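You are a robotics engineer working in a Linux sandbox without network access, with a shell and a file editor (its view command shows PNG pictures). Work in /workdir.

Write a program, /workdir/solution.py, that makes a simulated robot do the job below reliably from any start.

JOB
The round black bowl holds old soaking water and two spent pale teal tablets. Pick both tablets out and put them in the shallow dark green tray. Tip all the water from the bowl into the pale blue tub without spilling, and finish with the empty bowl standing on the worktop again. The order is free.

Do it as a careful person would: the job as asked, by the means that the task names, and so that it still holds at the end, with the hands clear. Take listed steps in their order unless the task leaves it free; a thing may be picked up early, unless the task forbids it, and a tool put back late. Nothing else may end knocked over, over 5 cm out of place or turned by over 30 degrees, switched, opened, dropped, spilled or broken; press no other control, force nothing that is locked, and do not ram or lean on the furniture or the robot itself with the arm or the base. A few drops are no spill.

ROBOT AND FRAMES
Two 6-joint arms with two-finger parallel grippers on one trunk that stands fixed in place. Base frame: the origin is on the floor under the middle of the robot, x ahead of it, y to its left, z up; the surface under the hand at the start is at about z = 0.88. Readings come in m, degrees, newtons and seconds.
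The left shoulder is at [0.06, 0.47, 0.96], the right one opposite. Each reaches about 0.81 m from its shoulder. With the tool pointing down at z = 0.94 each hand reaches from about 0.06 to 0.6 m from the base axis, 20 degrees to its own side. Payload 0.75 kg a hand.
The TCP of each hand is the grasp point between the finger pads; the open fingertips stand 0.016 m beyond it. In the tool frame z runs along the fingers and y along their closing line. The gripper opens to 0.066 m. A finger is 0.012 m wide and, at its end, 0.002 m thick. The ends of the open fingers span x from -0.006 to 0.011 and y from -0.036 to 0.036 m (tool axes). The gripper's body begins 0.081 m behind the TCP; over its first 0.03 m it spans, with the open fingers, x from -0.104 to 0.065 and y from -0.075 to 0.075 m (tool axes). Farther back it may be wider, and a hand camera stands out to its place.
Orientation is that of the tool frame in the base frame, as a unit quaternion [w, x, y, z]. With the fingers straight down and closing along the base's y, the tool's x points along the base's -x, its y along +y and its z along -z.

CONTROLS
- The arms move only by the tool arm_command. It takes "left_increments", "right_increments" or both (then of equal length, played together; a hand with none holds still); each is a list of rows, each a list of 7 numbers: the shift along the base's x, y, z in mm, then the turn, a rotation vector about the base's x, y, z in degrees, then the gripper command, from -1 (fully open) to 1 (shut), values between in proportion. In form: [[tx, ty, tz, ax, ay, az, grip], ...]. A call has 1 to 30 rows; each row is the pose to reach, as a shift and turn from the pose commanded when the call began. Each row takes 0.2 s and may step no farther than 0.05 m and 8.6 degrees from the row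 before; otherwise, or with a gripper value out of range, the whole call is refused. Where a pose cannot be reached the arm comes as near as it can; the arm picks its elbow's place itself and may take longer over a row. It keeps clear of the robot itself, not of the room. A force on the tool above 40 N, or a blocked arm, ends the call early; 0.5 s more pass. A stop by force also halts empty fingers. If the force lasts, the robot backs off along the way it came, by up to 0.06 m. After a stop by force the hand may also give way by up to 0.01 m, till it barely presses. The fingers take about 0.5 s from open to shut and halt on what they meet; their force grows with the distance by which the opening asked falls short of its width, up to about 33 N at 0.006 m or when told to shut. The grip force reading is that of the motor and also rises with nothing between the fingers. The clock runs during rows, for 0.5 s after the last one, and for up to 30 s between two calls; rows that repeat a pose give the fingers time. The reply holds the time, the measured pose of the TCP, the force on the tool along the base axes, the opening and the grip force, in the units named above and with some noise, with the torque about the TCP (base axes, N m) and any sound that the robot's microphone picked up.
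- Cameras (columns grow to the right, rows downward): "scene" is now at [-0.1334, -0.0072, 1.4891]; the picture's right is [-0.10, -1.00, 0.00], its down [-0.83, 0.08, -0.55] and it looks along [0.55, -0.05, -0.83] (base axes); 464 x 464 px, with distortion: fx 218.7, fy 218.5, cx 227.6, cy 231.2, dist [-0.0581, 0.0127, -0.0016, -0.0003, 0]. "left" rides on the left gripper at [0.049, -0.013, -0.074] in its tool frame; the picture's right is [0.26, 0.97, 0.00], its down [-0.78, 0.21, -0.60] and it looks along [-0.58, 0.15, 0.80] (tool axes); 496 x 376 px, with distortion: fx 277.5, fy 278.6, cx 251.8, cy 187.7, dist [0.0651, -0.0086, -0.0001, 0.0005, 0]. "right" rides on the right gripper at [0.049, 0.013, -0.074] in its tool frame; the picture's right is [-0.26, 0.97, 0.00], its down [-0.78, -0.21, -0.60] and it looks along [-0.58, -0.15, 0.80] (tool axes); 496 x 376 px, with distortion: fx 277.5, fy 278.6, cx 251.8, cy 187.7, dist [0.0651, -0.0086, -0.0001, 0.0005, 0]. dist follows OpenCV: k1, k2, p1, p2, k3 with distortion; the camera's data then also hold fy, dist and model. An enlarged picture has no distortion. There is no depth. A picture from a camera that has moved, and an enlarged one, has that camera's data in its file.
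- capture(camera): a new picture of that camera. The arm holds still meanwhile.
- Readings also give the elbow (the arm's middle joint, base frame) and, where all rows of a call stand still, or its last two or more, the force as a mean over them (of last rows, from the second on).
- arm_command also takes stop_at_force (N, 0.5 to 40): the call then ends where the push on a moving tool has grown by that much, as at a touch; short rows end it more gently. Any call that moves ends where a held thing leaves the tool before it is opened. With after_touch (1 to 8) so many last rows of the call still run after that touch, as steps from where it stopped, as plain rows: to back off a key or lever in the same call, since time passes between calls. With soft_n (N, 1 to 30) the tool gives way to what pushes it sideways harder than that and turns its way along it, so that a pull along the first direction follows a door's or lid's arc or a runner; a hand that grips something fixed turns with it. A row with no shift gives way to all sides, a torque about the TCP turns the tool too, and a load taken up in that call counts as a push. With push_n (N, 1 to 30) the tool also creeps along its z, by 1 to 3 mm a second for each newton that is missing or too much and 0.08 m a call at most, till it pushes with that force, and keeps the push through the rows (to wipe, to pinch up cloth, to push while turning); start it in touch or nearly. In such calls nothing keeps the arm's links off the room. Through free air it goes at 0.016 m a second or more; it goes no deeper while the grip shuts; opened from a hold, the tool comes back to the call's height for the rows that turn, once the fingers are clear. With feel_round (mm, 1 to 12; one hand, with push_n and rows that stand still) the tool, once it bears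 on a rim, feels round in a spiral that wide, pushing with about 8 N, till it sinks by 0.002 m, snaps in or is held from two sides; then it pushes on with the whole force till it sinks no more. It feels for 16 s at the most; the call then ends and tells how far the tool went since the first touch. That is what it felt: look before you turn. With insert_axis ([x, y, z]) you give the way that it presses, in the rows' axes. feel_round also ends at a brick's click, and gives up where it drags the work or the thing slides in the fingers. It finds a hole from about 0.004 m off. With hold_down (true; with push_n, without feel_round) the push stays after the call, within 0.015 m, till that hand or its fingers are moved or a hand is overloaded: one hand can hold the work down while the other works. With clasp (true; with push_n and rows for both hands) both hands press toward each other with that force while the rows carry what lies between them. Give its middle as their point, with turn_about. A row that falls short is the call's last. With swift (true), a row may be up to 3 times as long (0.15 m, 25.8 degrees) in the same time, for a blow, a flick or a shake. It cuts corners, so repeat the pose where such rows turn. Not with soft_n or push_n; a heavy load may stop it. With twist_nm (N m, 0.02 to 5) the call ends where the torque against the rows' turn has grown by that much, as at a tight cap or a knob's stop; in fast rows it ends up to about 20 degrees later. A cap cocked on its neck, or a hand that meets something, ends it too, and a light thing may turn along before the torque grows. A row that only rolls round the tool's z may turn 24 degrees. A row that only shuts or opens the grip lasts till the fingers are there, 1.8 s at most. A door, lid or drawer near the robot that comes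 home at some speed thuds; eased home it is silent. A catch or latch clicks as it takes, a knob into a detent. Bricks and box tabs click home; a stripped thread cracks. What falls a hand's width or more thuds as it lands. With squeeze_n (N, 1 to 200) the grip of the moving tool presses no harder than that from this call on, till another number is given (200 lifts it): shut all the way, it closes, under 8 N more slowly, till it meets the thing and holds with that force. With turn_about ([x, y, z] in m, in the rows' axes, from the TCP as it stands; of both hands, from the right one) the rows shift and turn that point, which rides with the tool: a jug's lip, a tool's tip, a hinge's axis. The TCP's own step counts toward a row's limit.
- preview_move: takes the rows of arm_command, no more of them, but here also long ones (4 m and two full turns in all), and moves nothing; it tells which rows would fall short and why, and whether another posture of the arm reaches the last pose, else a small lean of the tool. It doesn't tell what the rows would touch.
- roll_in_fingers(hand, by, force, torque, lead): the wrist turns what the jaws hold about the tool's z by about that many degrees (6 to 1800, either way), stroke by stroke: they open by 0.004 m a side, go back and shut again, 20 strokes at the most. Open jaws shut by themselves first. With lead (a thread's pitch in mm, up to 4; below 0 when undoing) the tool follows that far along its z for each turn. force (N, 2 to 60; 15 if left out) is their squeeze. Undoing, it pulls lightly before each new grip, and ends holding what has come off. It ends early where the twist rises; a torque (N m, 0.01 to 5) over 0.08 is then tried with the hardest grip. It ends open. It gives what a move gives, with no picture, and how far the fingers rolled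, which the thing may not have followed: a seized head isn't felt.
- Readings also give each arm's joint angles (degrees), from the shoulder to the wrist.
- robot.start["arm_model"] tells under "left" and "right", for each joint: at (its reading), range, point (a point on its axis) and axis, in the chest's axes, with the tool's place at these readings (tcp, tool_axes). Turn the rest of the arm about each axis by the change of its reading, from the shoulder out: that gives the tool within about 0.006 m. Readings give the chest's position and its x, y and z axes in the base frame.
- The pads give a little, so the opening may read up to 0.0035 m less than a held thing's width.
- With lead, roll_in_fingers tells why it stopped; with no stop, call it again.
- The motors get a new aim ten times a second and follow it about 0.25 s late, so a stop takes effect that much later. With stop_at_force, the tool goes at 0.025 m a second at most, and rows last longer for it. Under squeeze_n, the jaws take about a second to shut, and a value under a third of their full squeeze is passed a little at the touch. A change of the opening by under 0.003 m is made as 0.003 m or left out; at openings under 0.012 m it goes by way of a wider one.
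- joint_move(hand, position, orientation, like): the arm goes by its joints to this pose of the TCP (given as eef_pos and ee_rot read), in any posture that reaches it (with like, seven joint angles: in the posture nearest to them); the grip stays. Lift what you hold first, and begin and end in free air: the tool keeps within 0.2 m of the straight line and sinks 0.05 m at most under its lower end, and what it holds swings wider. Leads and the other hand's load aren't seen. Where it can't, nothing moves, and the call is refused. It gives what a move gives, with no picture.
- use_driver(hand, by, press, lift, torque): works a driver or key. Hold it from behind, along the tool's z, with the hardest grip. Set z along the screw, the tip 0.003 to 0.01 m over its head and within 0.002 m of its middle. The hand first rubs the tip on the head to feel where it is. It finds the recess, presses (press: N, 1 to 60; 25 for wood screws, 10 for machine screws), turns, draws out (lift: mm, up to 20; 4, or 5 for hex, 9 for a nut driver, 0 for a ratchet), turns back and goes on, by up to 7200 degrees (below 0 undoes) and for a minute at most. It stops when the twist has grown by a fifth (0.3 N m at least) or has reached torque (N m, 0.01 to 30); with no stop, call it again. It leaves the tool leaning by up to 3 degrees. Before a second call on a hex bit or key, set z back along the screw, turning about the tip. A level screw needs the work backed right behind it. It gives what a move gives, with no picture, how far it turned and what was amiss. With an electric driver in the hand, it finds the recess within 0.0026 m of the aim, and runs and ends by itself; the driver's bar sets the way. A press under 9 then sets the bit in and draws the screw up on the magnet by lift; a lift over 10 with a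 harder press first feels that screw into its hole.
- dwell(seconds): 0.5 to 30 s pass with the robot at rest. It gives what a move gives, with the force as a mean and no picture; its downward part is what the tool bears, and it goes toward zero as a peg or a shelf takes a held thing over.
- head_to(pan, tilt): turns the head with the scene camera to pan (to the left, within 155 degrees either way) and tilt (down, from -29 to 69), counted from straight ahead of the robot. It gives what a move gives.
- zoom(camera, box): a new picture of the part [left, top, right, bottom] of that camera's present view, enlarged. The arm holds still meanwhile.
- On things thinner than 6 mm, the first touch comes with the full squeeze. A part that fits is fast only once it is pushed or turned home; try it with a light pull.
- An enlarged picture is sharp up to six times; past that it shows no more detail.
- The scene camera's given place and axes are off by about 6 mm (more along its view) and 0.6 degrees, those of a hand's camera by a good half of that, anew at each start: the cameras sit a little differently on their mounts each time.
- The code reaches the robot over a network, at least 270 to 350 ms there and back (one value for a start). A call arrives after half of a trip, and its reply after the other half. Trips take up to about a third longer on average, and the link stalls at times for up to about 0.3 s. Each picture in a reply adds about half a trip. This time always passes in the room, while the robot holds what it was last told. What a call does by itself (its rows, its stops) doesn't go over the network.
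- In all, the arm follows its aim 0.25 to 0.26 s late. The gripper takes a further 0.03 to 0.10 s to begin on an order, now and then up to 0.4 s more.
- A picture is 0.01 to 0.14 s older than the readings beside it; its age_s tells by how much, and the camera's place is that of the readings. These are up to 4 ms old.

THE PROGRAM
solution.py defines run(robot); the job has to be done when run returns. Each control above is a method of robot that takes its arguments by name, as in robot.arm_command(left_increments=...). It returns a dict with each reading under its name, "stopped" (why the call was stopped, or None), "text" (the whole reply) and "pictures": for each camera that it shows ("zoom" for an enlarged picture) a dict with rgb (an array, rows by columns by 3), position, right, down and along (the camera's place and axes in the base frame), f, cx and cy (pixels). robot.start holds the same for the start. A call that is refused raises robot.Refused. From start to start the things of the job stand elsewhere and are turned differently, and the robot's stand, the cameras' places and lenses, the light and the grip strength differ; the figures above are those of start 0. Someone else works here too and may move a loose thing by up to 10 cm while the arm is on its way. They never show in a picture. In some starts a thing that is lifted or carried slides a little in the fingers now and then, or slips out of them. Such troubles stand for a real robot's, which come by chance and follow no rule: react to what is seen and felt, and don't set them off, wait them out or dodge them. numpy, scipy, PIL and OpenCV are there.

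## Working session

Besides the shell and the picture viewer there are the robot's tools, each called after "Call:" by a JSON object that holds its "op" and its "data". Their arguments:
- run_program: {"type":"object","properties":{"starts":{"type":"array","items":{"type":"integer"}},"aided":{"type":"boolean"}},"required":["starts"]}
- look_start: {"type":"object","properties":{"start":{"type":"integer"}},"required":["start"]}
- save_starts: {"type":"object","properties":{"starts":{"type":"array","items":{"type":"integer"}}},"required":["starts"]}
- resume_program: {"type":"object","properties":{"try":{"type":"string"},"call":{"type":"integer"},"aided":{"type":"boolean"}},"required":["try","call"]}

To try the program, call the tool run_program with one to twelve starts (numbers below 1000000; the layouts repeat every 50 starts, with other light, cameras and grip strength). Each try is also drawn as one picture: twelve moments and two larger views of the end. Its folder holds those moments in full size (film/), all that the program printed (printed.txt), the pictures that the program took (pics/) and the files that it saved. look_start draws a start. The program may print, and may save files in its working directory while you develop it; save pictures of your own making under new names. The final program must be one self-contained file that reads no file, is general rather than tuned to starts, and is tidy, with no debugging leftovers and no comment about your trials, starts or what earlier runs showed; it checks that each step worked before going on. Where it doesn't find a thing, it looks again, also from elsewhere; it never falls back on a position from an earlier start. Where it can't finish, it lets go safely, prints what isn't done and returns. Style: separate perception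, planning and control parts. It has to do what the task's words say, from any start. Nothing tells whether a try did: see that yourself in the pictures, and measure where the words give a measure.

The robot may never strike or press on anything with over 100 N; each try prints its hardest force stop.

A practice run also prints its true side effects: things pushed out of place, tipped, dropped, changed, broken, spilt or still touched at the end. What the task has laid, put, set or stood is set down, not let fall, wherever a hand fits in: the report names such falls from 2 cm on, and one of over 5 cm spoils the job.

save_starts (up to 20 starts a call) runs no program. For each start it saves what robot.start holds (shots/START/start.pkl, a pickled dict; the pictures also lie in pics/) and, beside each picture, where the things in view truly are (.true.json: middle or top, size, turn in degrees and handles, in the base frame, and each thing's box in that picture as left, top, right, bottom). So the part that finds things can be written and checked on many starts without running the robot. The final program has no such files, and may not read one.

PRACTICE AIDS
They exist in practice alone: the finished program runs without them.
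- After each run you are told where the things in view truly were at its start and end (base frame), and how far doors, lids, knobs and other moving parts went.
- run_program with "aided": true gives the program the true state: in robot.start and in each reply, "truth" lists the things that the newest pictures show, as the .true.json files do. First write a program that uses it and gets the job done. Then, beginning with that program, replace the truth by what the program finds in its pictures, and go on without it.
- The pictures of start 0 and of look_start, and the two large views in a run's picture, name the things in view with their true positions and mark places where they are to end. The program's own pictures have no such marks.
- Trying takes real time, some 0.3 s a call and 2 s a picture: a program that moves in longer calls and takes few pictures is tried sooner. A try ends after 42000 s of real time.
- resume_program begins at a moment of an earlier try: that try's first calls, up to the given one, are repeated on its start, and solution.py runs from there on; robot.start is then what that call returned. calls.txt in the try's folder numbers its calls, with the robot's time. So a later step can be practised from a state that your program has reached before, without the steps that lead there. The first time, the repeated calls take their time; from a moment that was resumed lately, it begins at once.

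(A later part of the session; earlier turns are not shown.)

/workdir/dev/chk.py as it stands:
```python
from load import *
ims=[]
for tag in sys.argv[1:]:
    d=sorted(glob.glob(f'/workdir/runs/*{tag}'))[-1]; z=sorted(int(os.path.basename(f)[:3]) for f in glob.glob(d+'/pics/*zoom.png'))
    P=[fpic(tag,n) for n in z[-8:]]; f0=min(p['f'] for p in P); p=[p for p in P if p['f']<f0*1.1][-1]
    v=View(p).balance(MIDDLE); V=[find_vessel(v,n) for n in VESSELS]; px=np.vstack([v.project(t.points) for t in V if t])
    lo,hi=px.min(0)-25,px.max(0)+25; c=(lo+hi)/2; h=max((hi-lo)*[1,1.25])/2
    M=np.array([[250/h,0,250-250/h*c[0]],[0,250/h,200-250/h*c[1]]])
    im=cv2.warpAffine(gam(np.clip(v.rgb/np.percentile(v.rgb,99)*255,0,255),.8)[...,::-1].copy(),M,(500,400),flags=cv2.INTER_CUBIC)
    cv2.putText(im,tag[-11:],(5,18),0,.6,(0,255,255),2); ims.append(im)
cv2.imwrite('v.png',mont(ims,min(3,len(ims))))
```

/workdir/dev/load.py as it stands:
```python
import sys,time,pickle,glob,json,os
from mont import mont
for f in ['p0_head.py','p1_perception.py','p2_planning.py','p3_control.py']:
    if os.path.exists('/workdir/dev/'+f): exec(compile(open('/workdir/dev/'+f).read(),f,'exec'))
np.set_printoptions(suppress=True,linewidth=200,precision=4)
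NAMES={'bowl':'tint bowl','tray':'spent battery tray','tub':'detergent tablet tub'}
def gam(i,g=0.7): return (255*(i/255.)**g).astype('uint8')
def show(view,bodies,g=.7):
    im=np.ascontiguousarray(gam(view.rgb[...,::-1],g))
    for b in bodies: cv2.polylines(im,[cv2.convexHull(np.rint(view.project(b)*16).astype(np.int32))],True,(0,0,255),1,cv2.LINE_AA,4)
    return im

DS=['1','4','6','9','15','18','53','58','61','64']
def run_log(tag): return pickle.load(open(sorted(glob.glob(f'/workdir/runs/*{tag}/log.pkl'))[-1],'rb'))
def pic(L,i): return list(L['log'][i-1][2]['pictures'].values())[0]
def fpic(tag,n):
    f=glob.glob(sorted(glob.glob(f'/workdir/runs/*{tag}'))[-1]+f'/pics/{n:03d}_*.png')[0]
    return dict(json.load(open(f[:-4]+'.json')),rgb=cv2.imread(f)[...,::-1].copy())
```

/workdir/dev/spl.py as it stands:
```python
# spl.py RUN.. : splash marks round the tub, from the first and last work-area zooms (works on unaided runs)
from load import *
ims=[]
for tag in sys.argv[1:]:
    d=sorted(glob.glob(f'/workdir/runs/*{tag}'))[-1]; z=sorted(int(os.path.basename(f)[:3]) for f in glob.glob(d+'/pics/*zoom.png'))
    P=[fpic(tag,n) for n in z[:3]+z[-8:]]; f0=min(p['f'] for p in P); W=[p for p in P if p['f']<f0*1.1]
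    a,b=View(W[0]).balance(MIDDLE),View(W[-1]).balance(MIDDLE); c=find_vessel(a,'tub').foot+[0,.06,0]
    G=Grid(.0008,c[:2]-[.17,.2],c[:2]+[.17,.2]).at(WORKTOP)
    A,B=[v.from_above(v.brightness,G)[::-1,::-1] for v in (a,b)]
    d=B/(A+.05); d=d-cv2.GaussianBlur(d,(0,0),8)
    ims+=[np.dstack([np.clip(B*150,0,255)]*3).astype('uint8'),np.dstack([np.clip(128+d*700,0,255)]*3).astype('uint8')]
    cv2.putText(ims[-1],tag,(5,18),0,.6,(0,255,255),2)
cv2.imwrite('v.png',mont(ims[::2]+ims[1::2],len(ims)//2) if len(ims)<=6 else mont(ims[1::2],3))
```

View /workdir/dev/v.png

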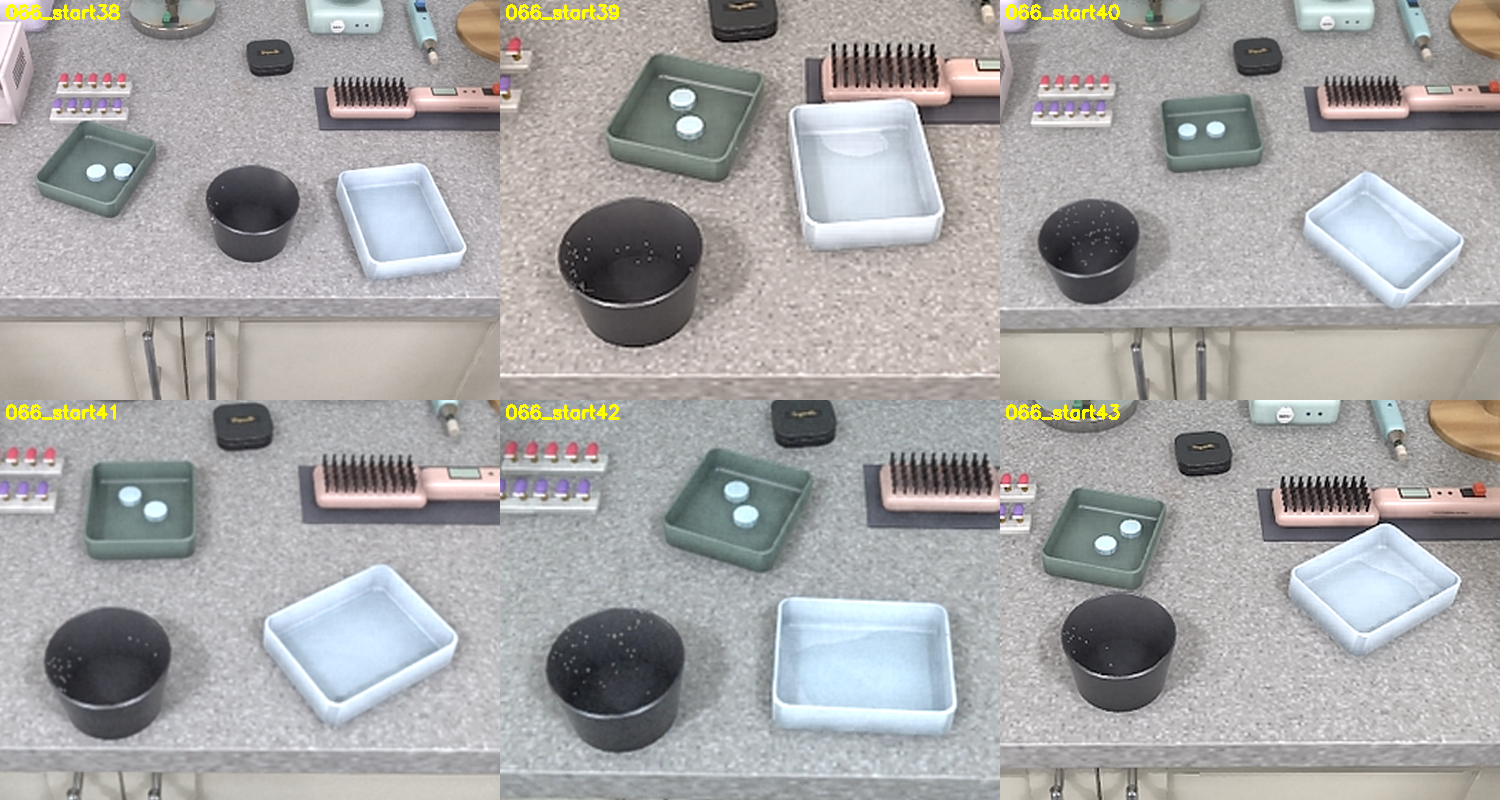

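View /workdir/dev/v_spl.png

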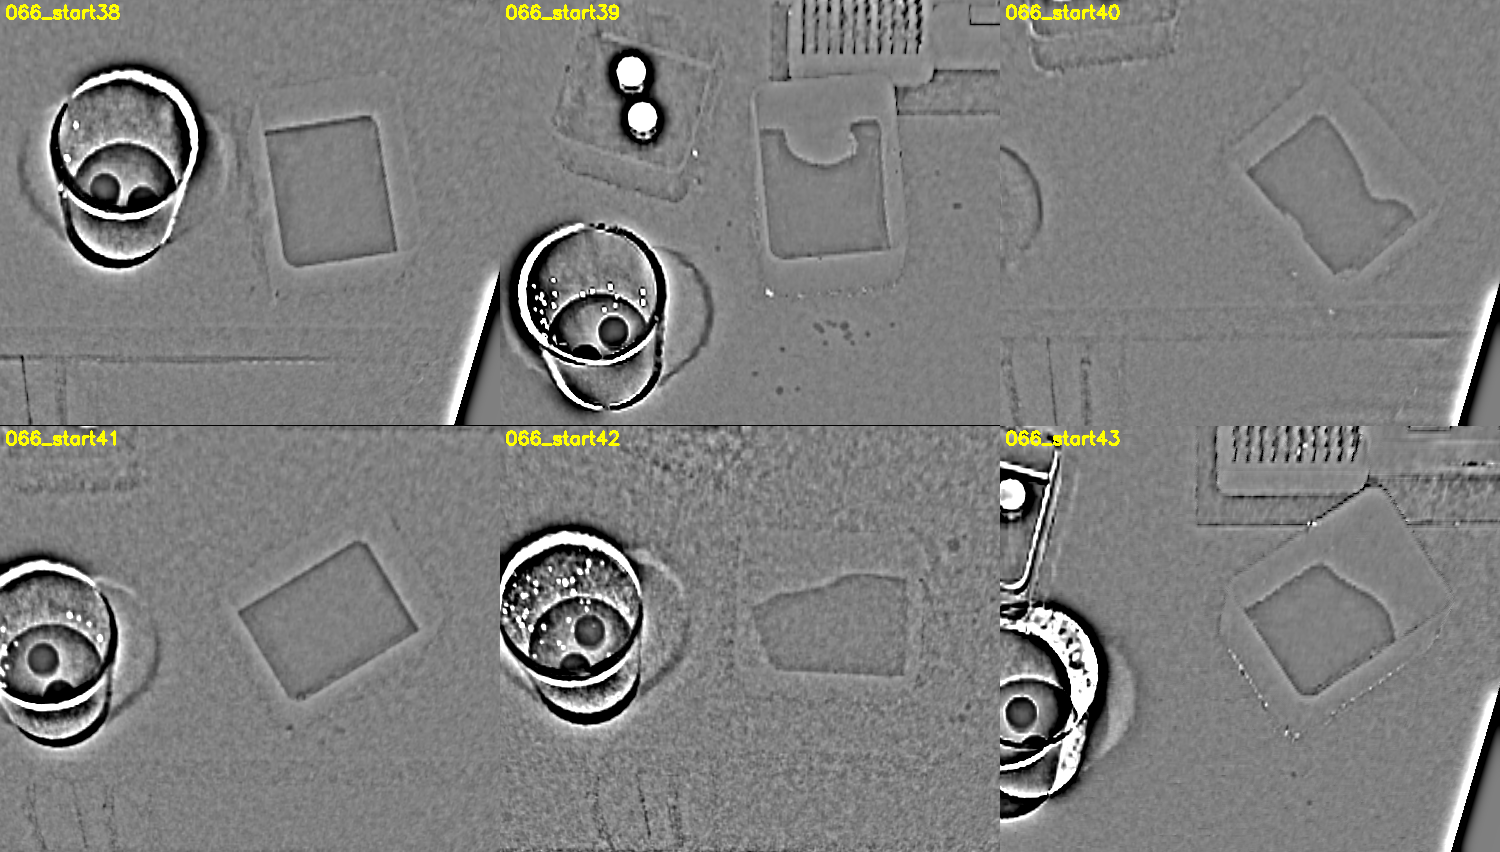

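Call:
{"op": "run_program", "data": {"starts": [44,45,46,47,48,49]}}

```text
start 44: the program ran to its end; ended at 629 s after 433 calls; force stops 0; side effects: none; picture: runs/067_start44/film.png
truly, at the start (base frame, m): cleaning tablet middle [0.293, 0.243, 0.888], turned 80.0 degrees; spent battery tray middle [0.517, 0.146, 0.895], turned 1.0 degrees; cleaning tablet middle [0.287, 0.211, 0.888], turned 80.0 degrees; tint bowl middle [0.29, 0.227, 0.91], turned 79.0 degrees; detergent tablet tub middle [0.313, -0.097, 0.897], turned 158.0 degrees; brush cup middle [0.398, -0.48, 0.928], turned 0.0 degrees; powder brush middle [0.37, -0.6, 0.888], turned 0.0 degrees; powder brush middle [0.37, -0.635, 0.888], turned 0.0 degrees; nail lamp start button middle [0.543, 0.465, 0.968], slid to -0.0 (shut 0.0, open 0.003); press-on nail holder middle [0.528, 0.33, 0.894], turned -90.0 degrees; comb middle [0.533, -0.4, 0.883], turned -90.0 degrees; press-on nail holder middle [0.583, 0.33, 0.894], turned -90.0 degrees; hair dryer middle [0.66, -0.582, 0.922], turned -90.0 degrees; cleaning cloth middle [0.36, -0.787, 0.883], its own corners [[0.261, -0.683, 0.883], [0.255, -0.88, 0.883], [0.454, -0.887, 0.883], [0.459, -0.69, 0.883]], 100% lying open; nail lamp middle [0.573, 0.51, 0.922], turned -90.0 degrees
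truly, at the end (base frame, m): cleaning tablet middle [0.508, 0.147, 0.887], turned 117.0 degrees; spent battery tray middle [0.516, 0.147, 0.895], turned 1.0 degrees; cleaning tablet middle [0.543, 0.153, 0.887], turned -171.0 degrees; tint bowl middle [0.296, 0.225, 0.91], turned 77.0 degrees; detergent tablet tub middle [0.313, -0.097, 0.897], turned 158.0 degrees; brush cup middle [0.398, -0.48, 0.928], turned 0.0 degrees; powder brush middle [0.37, -0.6, 0.888], turned 0.0 degrees; powder brush middle [0.37, -0.635, 0.888], turned 0.0 degrees; comb middle [0.533, -0.4, 0.883], turned -90.0 degrees; nail lamp middle [0.573, 0.51, 0.922], turned -90.0 degrees; press-on nail holder middle [0.528, 0.33, 0.894], turned -90.0 degrees; nail polish cap middle [0.546, 0.665, 0.936], turned -63.0 degrees; nail polish bottle middle [0.546, 0.665, 0.905], turned -63.0 degrees; hair dryer middle [0.66, -0.582, 0.922], turned -90.0 degrees; press-on nail holder middle [0.583, 0.33, 0.894], turned -90.0 degrees; cleaning cloth middle [0.36, -0.787, 0.883], its own corners [[0.261, -0.683, 0.883], [0.255, -0.88, 0.883], [0.454, -0.887, 0.883], [0.459, -0.69, 0.883]], 100% lying open
truly, parts that move: nail lamp start button slides from 0 (shut) to 3 (open) mm: -0 at the start, -0 to -0 on the way, -0 at the end; powder compact lid turns from 0 (shut) to 125 (open) degrees: -0 at the start, -0 to -0 on the way, -0 at the end; make-up mirror switch slides from 0 (shut) to 13 (open) mm: 0 at the start, 0 to 0 on the way, 0 at the end; make-up mirror head turns from 0 (shut) to 30 (open) degrees: 0 at the start, 0 to 0 on the way, 0 at the end; brush washer start button slides from 0 (shut) to 3 (open) mm: -0 at the start, -0 to -0 on the way, -0 at the end; wax warmer dial turns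 from 0 (shut) to 240 (open) degrees: 0 at the start, 0 to 0 on the way, 0 at the end; scrub disc turns from 0 (shut) to 360 (open) degrees: -0 at the start, -0 to -0 on the way, -0 at the end; heated hair brush switch slides from 0 (shut) to 13 (open) mm: -0 at the start, -0 to -0 on the way, -0 at the end
Setback: the tray does not stay in one place
Done.

start 45: the program ran to its end; ended at 437 s after 267 calls; force stops 0; side effects: none; picture: runs/067_start45/film.png
truly, at the start (base frame, m): cleaning tablet middle [0.308, 0.049, 0.888], turned 139.0 degrees; spent battery tray middle [0.531, 0.033, 0.895], turned -95.0 degrees; cleaning tablet middle [0.332, 0.027, 0.888], turned 139.0 degrees; tint bowl middle [0.32, 0.038, 0.91], turned 139.0 degrees; detergent tablet tub middle [0.36, -0.166, 0.897], turned -140.0 degrees; press-on nail holder middle [0.528, 0.18, 0.894], turned -90.0 degrees; nail lamp start button middle [0.543, 0.315, 0.968], slid to -0.0 (shut 0.0, open 0.003); heated hair brush middle [0.548, -0.28, 0.901], turned -90.0 degrees; press-on nail holder middle [0.583, 0.18, 0.894], turned -90.0 degrees; heat mat middle [0.548, -0.28, 0.881], turned -90.0 degrees
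truly, at the end (base frame, m): cleaning tablet middle [0.509, 0.049, 0.887], turned 146.0 degrees; spent battery tray middle [0.531, 0.033, 0.895], turned -95.0 degrees; cleaning tablet middle [0.537, 0.018, 0.887], turned 123.0 degrees; tint bowl middle [0.307, 0.035, 0.91], turned 130.0 degrees; detergent tablet tub middle [0.36, -0.166, 0.897], turned -140.0 degrees; brush cup middle [0.398, -0.63, 0.928], turned 0.0 degrees; nail polish cap middle [0.546, 0.515, 0.936], turned -63.0 degrees; heated hair brush switch middle [0.548, -0.371, 0.916], slid to -0.0 (shut 0.0, open 0.013); nail polish cap middle [0.558, 0.56, 0.936], turned -72.0 degrees; nail polish cap middle [0.546, 0.605, 0.936], turned -81.0 degrees; comb middle [0.533, -0.55, 0.883], turned -90.0 degrees; nail polish bottle middle [0.546, 0.515, 0.905], turned -63.0 degrees; nail polish bottle middle [0.558, 0.56, 0.905], turned -72.0 degrees; powder brush middle [0.37, -0.75, 0.888], turned 0.0 degrees; nail polish bottle middle [0.546, 0.605, 0.905], turned -81.0 degrees; nail lamp middle [0.573, 0.36, 0.922], turned -90.0 degrees
truly, parts that move: nail lamp start button slides from 0 (shut) to 3 (open) mm: -0 at the start, -0 to -0 on the way, -0 at the end; heated hair brush switch slides from 0 (shut) to 13 (open) mm: -0 at the start, -0 to -0 on the way, -0 at the end; wax warmer dial turns from 0 (shut) to 240 (open) degrees: 0 at the start, 0 to 0 on the way, 0 at the end; powder compact lid turns from 0 (shut) to 125 (open) degrees: -0 at the start, -0 to -0 on the way, -0 at the end; make-up mirror switch slides from 0 (shut) to 13 (open) mm: 0 at the start, 0 to 0 on the way, 0 at the end; brush washer start button slides from 0 (shut) to 3 (open) mm: -0 at the start, -0 to -0 on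 the way, -0 at the end; make-up mirror head turns from 0 (shut) to 30 (open) degrees: 0 at the start, 0 to 0 on the way, 0 at the end; felt bit turns from 0 (shut) to 360 (open) degrees: -0 at the start, -0 to -0 on the way, -0 at the end
Done.

start 46: the program ran to its end; ended at 346 s after 216 calls; force stops 0; side effects: something was spilt; cleaning tablet was let fall 4 cm into its place; picture: runs/067_start46/film.png
truly, at the start (base frame, m): cleaning tablet middle [0.329, 0.124, 0.888], turned 12.0 degrees; spent battery tray middle [0.453, 0.114, 0.895], turned -6.0 degrees; cleaning tablet middle [0.297, 0.118, 0.888], turned 12.0 degrees; tint bowl middle [0.313, 0.121, 0.91], turned 12.0 degrees; detergent tablet tub middle [0.377, -0.062, 0.897], turned -49.0 degrees; brush cup middle [0.398, -0.53, 0.928], turned 0.0 degrees; powder brush middle [0.37, -0.65, 0.888], turned 0.0 degrees; powder brush middle [0.37, -0.685, 0.888], turned 0.0 degrees; comb middle [0.533, -0.45, 0.883], turned -90.0 degrees; press-on nail holder middle [0.528, 0.28, 0.894], turned -90.0 degrees; press-on nail holder middle [0.583, 0.28, 0.894], turned -90.0 degrees; hair dryer middle [0.66, -0.632, 0.922], turned -90.0 degrees
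truly, at the end (base frame, m): cleaning tablet middle [0.466, 0.134, 0.887], turned 57.0 degrees; spent battery tray middle [0.453, 0.114, 0.895], turned -6.0 degrees; cleaning tablet middle [0.447, 0.114, 0.887], turned 12.0 degrees; tint bowl middle [0.315, 0.128, 0.91], turned 11.0 degrees; detergent tablet tub middle [0.377, -0.062, 0.897], turned -49.0 degrees; brush cup middle [0.398, -0.53, 0.928], turned 0.0 degrees; nail lamp start button middle [0.543, 0.415, 0.968], slid to -0.0 (shut 0.0, open 0.003); powder brush middle [0.37, -0.65, 0.888], turned 0.0 degrees; powder brush middle [0.37, -0.685, 0.888], turned 0.0 degrees; comb middle [0.533, -0.45, 0.883], turned -90.0 degrees; nail lamp middle [0.573, 0.46, 0.922], turned -90.0 degrees; nail polish cap middle [0.546, 0.615, 0.936], turned -63.0 degrees; nail polish bottle middle [0.546, 0.615, 0.905], turned -63.0 degrees; nail polish cap middle [0.558, 0.66, 0.936], turned -72.0 degrees; press-on nail holder middle [0.528, 0.28, 0.894], turned -90.0 degrees; nail polish cap middle [0.546, 0.705, 0.936], turned -81.0 degrees
truly, parts that move: heated hair brush switch slides from 0 (shut) to 13 (open) mm: -0 at the start, -0 to -0 on the way, -0 at the end; nail lamp start button slides from 0 (shut) to 3 (open) mm: -0 at the start, -0 to -0 on the way, -0 at the end; powder compact lid turns from 0 (shut) to 125 (open) degrees: -0 at the start, -0 to -0 on the way, -0 at the end; make-up mirror switch slides from 0 (shut) to 13 (open) mm: 0 at the start, 0 to 0 on the way, 0 at the end; wax warmer dial turns from 0 (shut) to 240 (open) degrees: 0 at the start, 0 to 0 on the way, 0 at the end; make-up mirror head turns from 0 (shut) to 30 (open) degrees: 0 at the start, 0 to 0 on the way, 0 at the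 end; felt bit turns from 0 (shut) to 360 (open) degrees: -0 at the start, -0 to -0 on the way, -0 at the end; brush washer start button slides from 0 (shut) to 3 (open) mm: -0 at the start, -0 to -0 on the way, -0 at the end
Setback: the left arm was stopped: stopped in row 2 (left hand): the held thing left the tool; the commanded pose is now the measured one
Done.

start 47: the program ran to its end; ended at 365 s after 219 calls; force stops 0; side effects: none; picture: runs/067_start47/film.png
truly, at the start (base frame, m): cleaning tablet middle [0.347, 0.189, 0.888], turned 12.0 degrees; spent battery tray middle [0.528, 0.12, 0.895], turned 24.0 degrees; cleaning tablet middle [0.315, 0.183, 0.888], turned 12.0 degrees; tint bowl middle [0.331, 0.186, 0.91], turned 12.0 degrees; detergent tablet tub middle [0.316, -0.064, 0.897], turned -133.0 degrees; brush cup middle [0.398, -0.53, 0.928], turned 0.0 degrees; powder brush middle [0.37, -0.65, 0.888], turned 0.0 degrees; powder brush middle [0.37, -0.685, 0.888], turned 0.0 degrees; comb middle [0.533, -0.45, 0.883], turned -90.0 degrees; press-on nail holder middle [0.528, 0.28, 0.894], turned -90.0 degrees; nail lamp start button middle [0.543, 0.415, 0.968], slid to -0.0 (shut 0.0, open 0.003); press-on nail holder middle [0.583, 0.28, 0.894], turned -90.0 degrees; hair dryer middle [0.66, -0.632, 0.922], turned -90.0 degrees
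truly, at the end (base frame, m): cleaning tablet middle [0.544, 0.119, 0.887], turned 3.0 degrees; spent battery tray middle [0.528, 0.12, 0.895], turned 24.0 degrees; cleaning tablet middle [0.506, 0.125, 0.887], turned 36.0 degrees; tint bowl middle [0.333, 0.178, 0.91], turned 11.0 degrees; detergent tablet tub middle [0.315, -0.065, 0.897], turned -132.0 degrees; brush cup middle [0.398, -0.53, 0.928], turned 0.0 degrees; nail lamp start button middle [0.543, 0.415, 0.968], slid to -0.0 (shut 0.0, open 0.003); powder brush middle [0.37, -0.65, 0.888], turned 0.0 degrees; powder brush middle [0.37, -0.685, 0.888], turned 0.0 degrees; comb middle [0.533, -0.45, 0.883], turned -90.0 degrees; nail polish cap middle [0.546, 0.615, 0.936], turned -63.0 degrees; nail lamp middle [0.573, 0.46, 0.922], turned -90.0 degrees; nail polish bottle middle [0.546, 0.615, 0.905], turned -63.0 degrees; nail polish cap middle [0.558, 0.66, 0.936], turned -72.0 degrees; press-on nail holder middle [0.528, 0.28, 0.894], turned -90.0 degrees; nail polish cap middle [0.546, 0.705, 0.936], turned -81.0 degrees
truly, parts that move: nail lamp start button slides from 0 (shut) to 3 (open) mm: -0 at the start, -0 to -0 on the way, -0 at the end; heated hair brush switch slides from 0 (shut) to 13 (open) mm: -0 at the start, -0 to -0 on the way, -0 at the end; make-up mirror switch slides from 0 (shut) to 13 (open) mm: 0 at the start, 0 to 0 on the way, 0 at the end; powder compact lid turns from 0 (shut) to 125 (open) degrees: -0 at the start, -0 to -0 on the way, -0 at the end; make-up mirror head turns from 0 (shut) to 30 (open) degrees: 0 at the start, 0 to 0 on the way, 0 at the end; scrub disc turns from 0 (shut) to 360 (open) degrees: -0 at the start, -0 to -0 on the way, -0 at the end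; felt bit turns from 0 (shut) to 360 (open) degrees: -0 at the start, -0 to -0 on the way, -0 at the end; brush washer start button slides from 0 (shut) to 3 (open) mm: -0 at the start, -0 to -0 on the way, -0 at the end
Done.

start 48: the program ran to its end; ended at 373 s after 228 calls; force stops 0; side effects: none; picture: runs/067_start48/film.png
truly, at the start (base frame, m): cleaning tablet middle [0.337, 0.086, 0.888], turned -87.0 degrees; spent battery tray middle [0.487, 0.051, 0.895], turned 162.0 degrees; cleaning tablet middle [0.335, 0.118, 0.888], turned -87.0 degrees; tint bowl middle [0.336, 0.102, 0.91], turned -87.0 degrees; detergent tablet tub middle [0.347, -0.122, 0.897], turned -3.0 degrees; press-on nail holder middle [0.578, 0.23, 0.894], turned -90.0 degrees; nail lamp start button middle [0.593, 0.365, 0.968], slid to -0.0 (shut 0.0, open 0.003); press-on nail holder middle [0.633, 0.23, 0.894], turned -90.0 degrees; heated hair brush middle [0.598, -0.23, 0.901], turned -90.0 degrees
truly, at the end (base frame, m): cleaning tablet middle [0.497, 0.043, 0.887], turned -42.0 degrees; spent battery tray middle [0.486, 0.052, 0.895], turned 162.0 degrees; cleaning tablet middle [0.47, 0.072, 0.887], turned -18.0 degrees; tint bowl middle [0.329, 0.099, 0.91], turned -90.0 degrees; detergent tablet tub middle [0.347, -0.122, 0.897], turned -3.0 degrees; brush cup middle [0.448, -0.58, 0.928], turned 0.0 degrees; powder brush middle [0.42, -0.7, 0.888], turned 0.0 degrees; powder brush middle [0.42, -0.735, 0.888], turned 0.0 degrees; nail polish cap middle [0.596, 0.565, 0.936], turned -63.0 degrees; comb middle [0.583, -0.5, 0.883], turned -90.0 degrees; nail polish cap middle [0.608, 0.61, 0.936], turned -72.0 degrees; nail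 polish bottle middle [0.596, 0.565, 0.905], turned -63.0 degrees; nail lamp middle [0.623, 0.41, 0.922], turned -90.0 degrees; nail polish cap middle [0.596, 0.655, 0.936], turned -81.0 degrees; nail polish bottle middle [0.608, 0.61, 0.905], turned -72.0 degrees
truly, parts that move: nail lamp start button slides from 0 (shut) to 3 (open) mm: -0 at the start, -0 to -0 on the way, -0 at the end; heated hair brush switch slides from 0 (shut) to 13 (open) mm: -0 at the start, -0 to -0 on the way, -0 at the end; powder compact lid turns from 0 (shut) to 125 (open) degrees: -0 at the start, -0 to -0 on the way, -0 at the end; brush washer start button slides from 0 (shut) to 3 (open) mm: -0 at the start, -0 to -0 on the way, -0 at the end; felt bit turns from 0 (shut) to 360 (open) degrees: -0 at the start, -0 to -0 on the way, -0 at the end; make-up mirror head turns from 0 (shut) to 30 (open) degrees: 0 at the start, 0 to 0 on the way, 0 at the end; make-up mirror switch slides from 0 (shut) to 13 (open) mm: 0 at the start, 0 to 0 on the way, 0 at the end
Done.

start 49: the program ran to its end; ended at 760 s after 438 calls; force stops 0; side effects: none; picture: runs/067_start49/film.png
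truly, at the start (base frame, m): cleaning tablet middle [0.469, -0.021, 0.888], turned -85.0 degrees; spent battery tray middle [0.454, 0.153, 0.895], turned 10.0 degrees; cleaning tablet middle [0.467, 0.011, 0.888], turned -85.0 degrees; tint bowl middle [0.468, -0.005, 0.91], turned -85.0 degrees; detergent tablet tub middle [0.476, -0.249, 0.897], turned -77.0 degrees; press-on nail holder middle [0.578, 0.18, 0.894], turned -90.0 degrees; nail lamp start button middle [0.593, 0.315, 0.968], slid to -0.0 (shut 0.0, open 0.003)
truly, at the end (base frame, m): cleaning tablet middle [0.453, 0.153, 0.887], turned -103.0 degrees; spent battery tray middle [0.454, 0.153, 0.895], turned 10.0 degrees; cleaning tablet middle [0.478, 0.181, 0.887], turned 22.0 degrees; tint bowl middle [0.423, -0.014, 0.91], turned -73.0 degrees; detergent tablet tub middle [0.476, -0.249, 0.897], turned -77.0 degrees; brush cup middle [0.448, -0.63, 0.928], turned 0.0 degrees; nail polish cap middle [0.596, 0.515, 0.936], turned -63.0 degrees; nail lamp start button middle [0.593, 0.315, 0.968], slid to -0.0 (shut 0.0, open 0.003); nail polish cap middle [0.608, 0.56, 0.936], turned -72.0 degrees; nail polish cap middle [0.596, 0.605, 0.936], turned -81.0 degrees; nail polish bottle middle [0.596, 0.515, 0.905], turned -63.0 degrees; heated hair brush switch middle [0.598, -0.371, 0.916], slid to -0.0 (shut 0.0, open 0.013); comb middle [0.583, -0.55, 0.883], turned -90.0 degrees; powder brush middle [0.42, -0.75, 0.888], turned 0.0 degrees; nail polish bottle middle [0.608, 0.56, 0.905], turned -72.0 degrees; clip tray middle [0.418, 0.75, 0.892], turned -90.0 degrees
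truly, parts that move: nail lamp start button slides from 0 (shut) to 3 (open) mm: -0 at the start, -0 to -0 on the way, -0 at the end; heated hair brush switch slides from 0 (shut) to 13 (open) mm: -0 at the start, -0 to -0 on the way, -0 at the end; hair clip jaw turns from 0 (shut) to 20 (open) degrees: -0 at the start, -0 to -0 on the way, -0 at the end; felt bit turns from 0 (shut) to 360 (open) degrees: -0 at the start, -0 to -0 on the way, -0 at the end; powder compact lid turns from 0 (shut) to 125 (open) degrees: -0 at the start, -0 to -0 on the way, -0 at the end; make-up mirror switch slides from 0 (shut) to 13 (open) mm: 0 at the start, 0 to 0 on the way, 0 at the end; brush washer start button slides from 0 (shut) to 3 (open) mm: -0 at the start, -0 to -0 on the way, -0 at the end; make-up mirror head turns from 0 (shut) to 30 (open) degrees: 0 at the start, 0 to 0 on the way, 0 at the end
Setback: the fingers missed the tablet
Setback: the fingers did not get a firm hold of the bowl
Setback: the fingers missed the tablet
Done.
```

```bash
cd /workdir/dev; python spl.py 067_start{44,45,46,47,48,49}; cp v.png v_spl.png; python chk.py 067_start{44,45,46,47,48,49}
```

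```text
(no output)
```

View /workdir/dev/v.png

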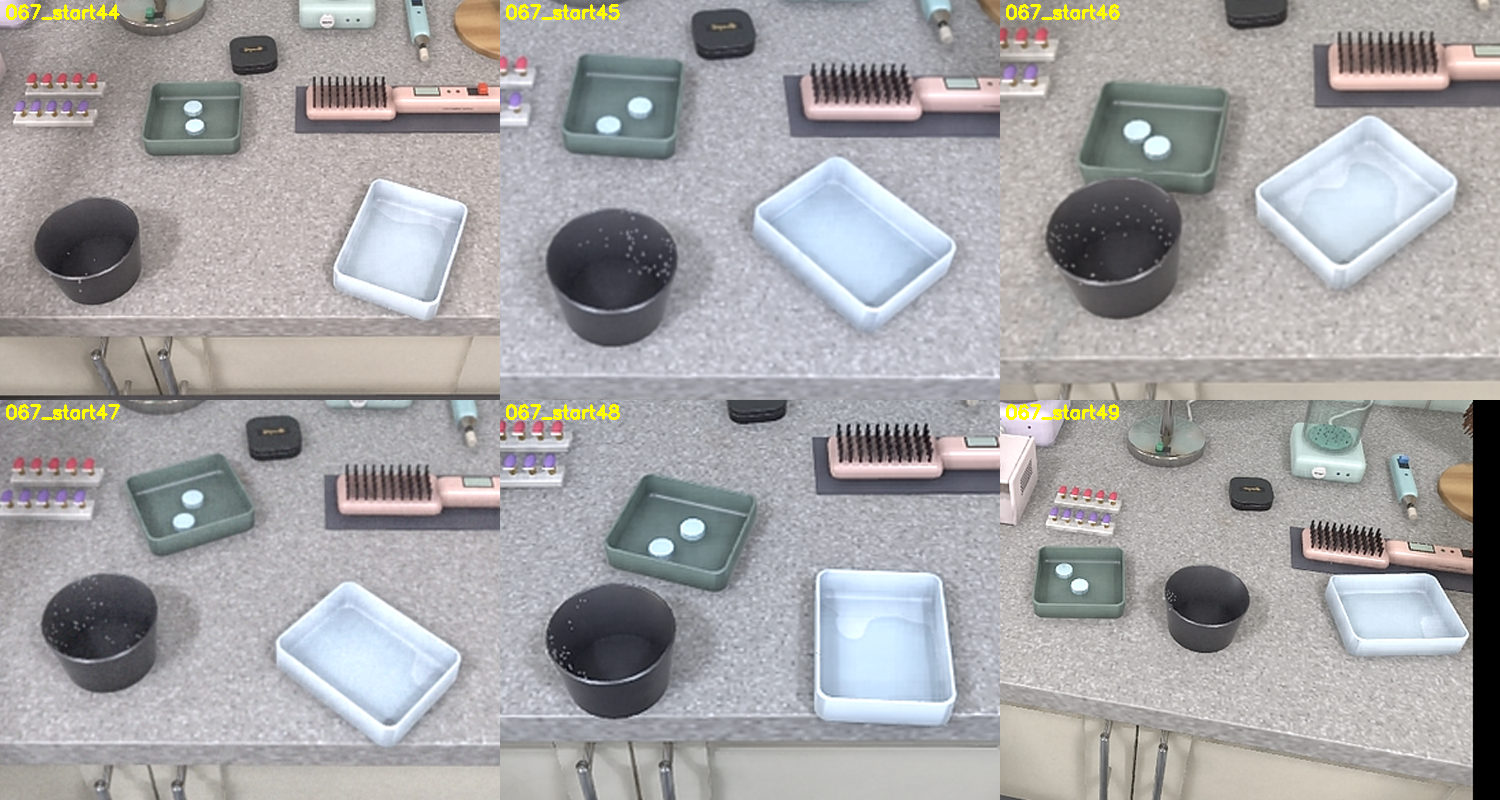

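View /workdir/dev/v_spl.png

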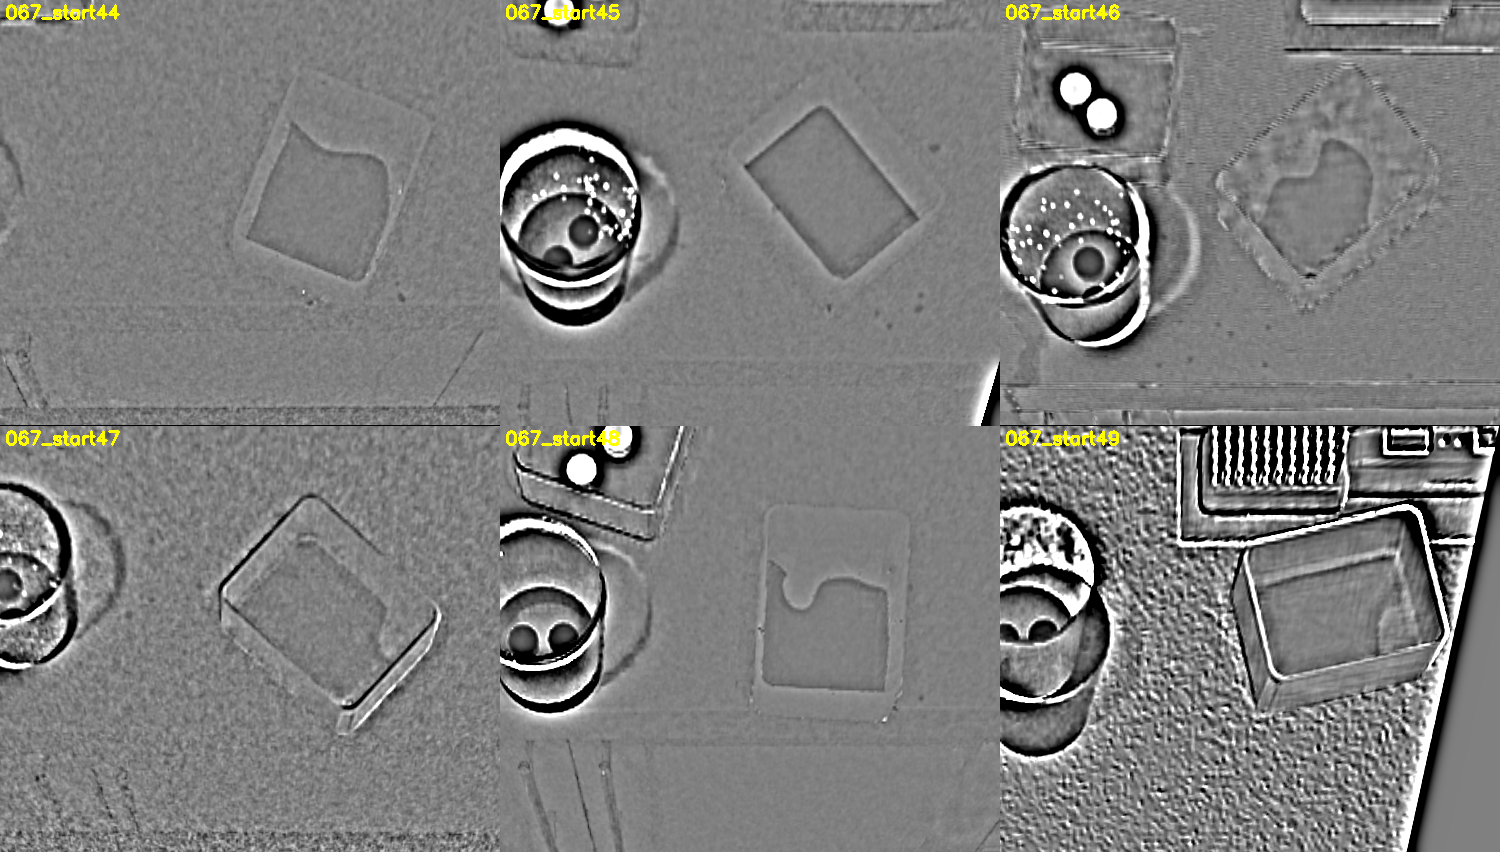

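```bash
cd /workdir/dev; cat t77.py; sed -n 95,219p ../runs/067_start46/calls.txt | cut -c1-110; ls ../runs/067_start46/pics | grep png | tr '\n' ' '
```

```text
from load import *
tag=sys.argv[1]; ns=[int(a) for a in sys.argv[2:]]
ims=[]
for n in ns:
    p=fpic(tag,n); im=p['rgb'][...,::-1].copy(); print(n,im.shape)
    im=np.ascontiguousarray(im); cv2.putText(im,str(n),(5,25),0,.9,(0,255,255),2); ims.append(cv2.resize(im,(640,640)))
cv2.imwrite('v.png',mont(ims,3))
95 136.7 s arm_command
96 137.9 s arm_command
97 139.1 s arm_command
98 140.3 s arm_command
99 141.5 s arm_command
100 142.7 s arm_command
101 143.9 s arm_command
102 145.1 s arm_command
103 146.3 s arm_command
104 147.5 s arm_command
105 149.9 s arm_command
106 151.7 s arm_command
107 153.7 s arm_command
108 155.1 s arm_command
109 159.5 s arm_command
110 160.8 s head_to
111 161.1 s capture
112 161.6 s zoom
113 162.1 s zoom
114 162.8 s zoom
115 163.2 s zoom
116 163.7 s zoom
117 164.6 s zoom
118 169.6 s arm_command
119 169.9 s capture
120 174.9 s arm_command
121 175.2 s capture
122 177.9 s arm_command
123 180.1 s arm_command
124 181.3 s arm_command
125 181.6 s capture
126 182.6 s zoom
127 184.2 s arm_command
128 185.4 s arm_command
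129 186.6 s arm_command
130 187.8 s arm_command
131 189.0 s arm_command
132 190.2 s arm_command
133 191.4 s arm_command
134 192.6 s arm_command
135 194.2 s arm_command
136 195.8 s arm_command
137 197.6 s arm_command
138 199.2 s arm_command
139 205.6 s arm_command
140 207.6 s arm_command
141 209.2 s arm_command
142 210.8 s arm_command
143 212.7 s arm_command
144 213.9 s arm_command
145 215.1 s arm_command
146 216.7 s arm_command
147 218.3 s arm_command
148 219.9 s arm_command
149 222.0 s arm_command
150 223.8 s arm_command
151 225.8 s arm_command
152 227.3 s arm_command
153 228.7 s arm_command
154 244.4 s dwell
155 246.1 s arm_command
156 247.3 s arm_command
157 247.6 s zoom
158 249.7 s arm_command
159 251.5 s arm_command
160 253.3 s arm_command
161 255.2 s arm_command
162 256.9 s arm_command
163 257.2 s zoom
164 259.1 s arm_command
165 260.8 s arm_command
166 262.4 s arm_command
167 264.0 s arm_command
168 264.2 s capture
169 266.3 s arm_command
170 267.5 s arm_command
171 267.8 s zoom
172 270.5 s arm_command
173 271.9 s arm_command
174 272.2 s zoom
175 273.8 s arm_command
176 275.0 s arm_command
177 276.2 s arm_command
178 277.4 s arm_command
179 281.0 s arm_command
180 284.0 s arm_command
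181 287.8 s dwell
182 290.0 s arm_command
183 292.4 s arm_command
184 294.6 s arm_command
185 296.8 s arm_command
186 299.0 s arm_command
187 300.2 s arm_command
188 301.4 s arm_command
189 302.6 s arm_command
190 304.4 s arm_command
191 306.2 s arm_command
192 308.0 s arm_command
193 309.8 s arm_command
194 311.6 s arm_command
195 311.9 s zoom
196 314.0 s arm_command
197 315.2 s arm_command
198 316.4 s arm_command
199 317.6 s arm_command
200 318.8 s arm_command
201 320.0 s arm_command
202 321.2 s arm_command
203 322.4 s arm_command
204 323.6 s arm_command
205 326.1 s arm_command
206 328.1 s arm_command
207 330.1 s arm_command
208 331.9 s arm_command
209 333.9 s arm_command
210 335.4 s arm_command
211 336.6 s arm_command
212 341.6 s arm_command
213 343.8 s arm_command
214 344.1 s zoom
215 344.8 s zoom
216 345.3 s zoom
000_left.png 000_right.png 000_scene.png 005_scene.png 006_zoom.png 007_zoom.png 008_zoom.png 009_zoom.png 010_zoom.png 011_zoom.png 014_left.png 016_left.png 019_left.png 022_left.png 067_left.png 082_left.png 085_left.png 089_left.png 134_scene.png 135_zoom.png 136_zoom.png 137_zoom.png 138_zoom.png 139_zoom.png 140_zoom.png 142_right.png 145_right.png 150_right.png 151_zoom.png 187_zoom.png 193_zoom.png 199_right.png 202_zoom.png 205_zoom.png 229_zoom.png 250_zoom.png 251_zoom.png 252_zoom.png 
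```

View /workdir/runs/067_start46/film.png

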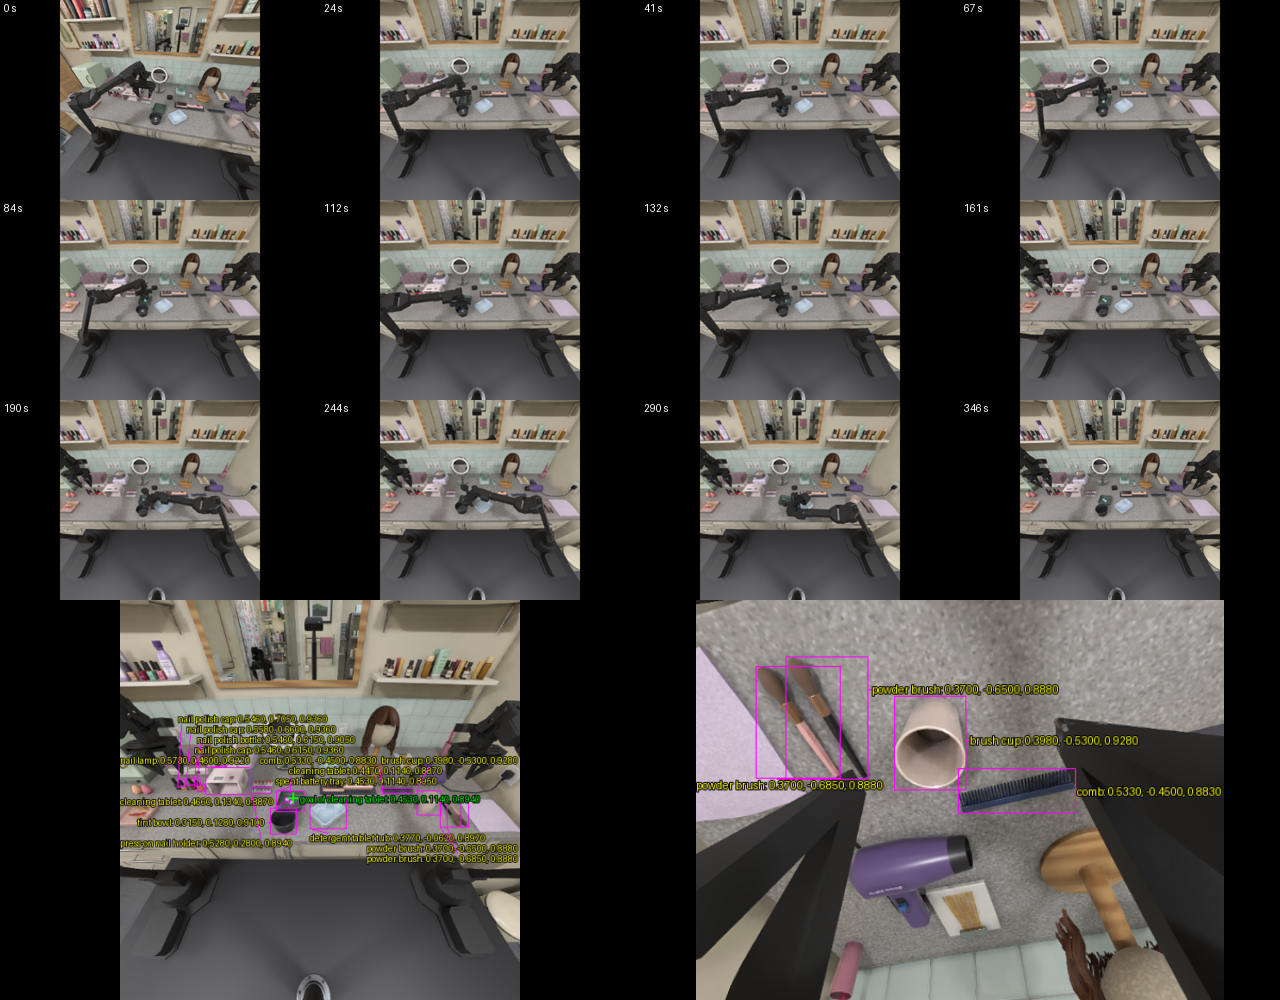

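```bash
cd /workdir/dev; python t77.py 067_start46 150 151 187 193 199 205
```

```text
150 (376, 496, 3)
151 (464, 464, 3)
187 (464, 464, 3)
193 (464, 464, 3)
199 (376, 496, 3)
205 (464, 464, 3)
```

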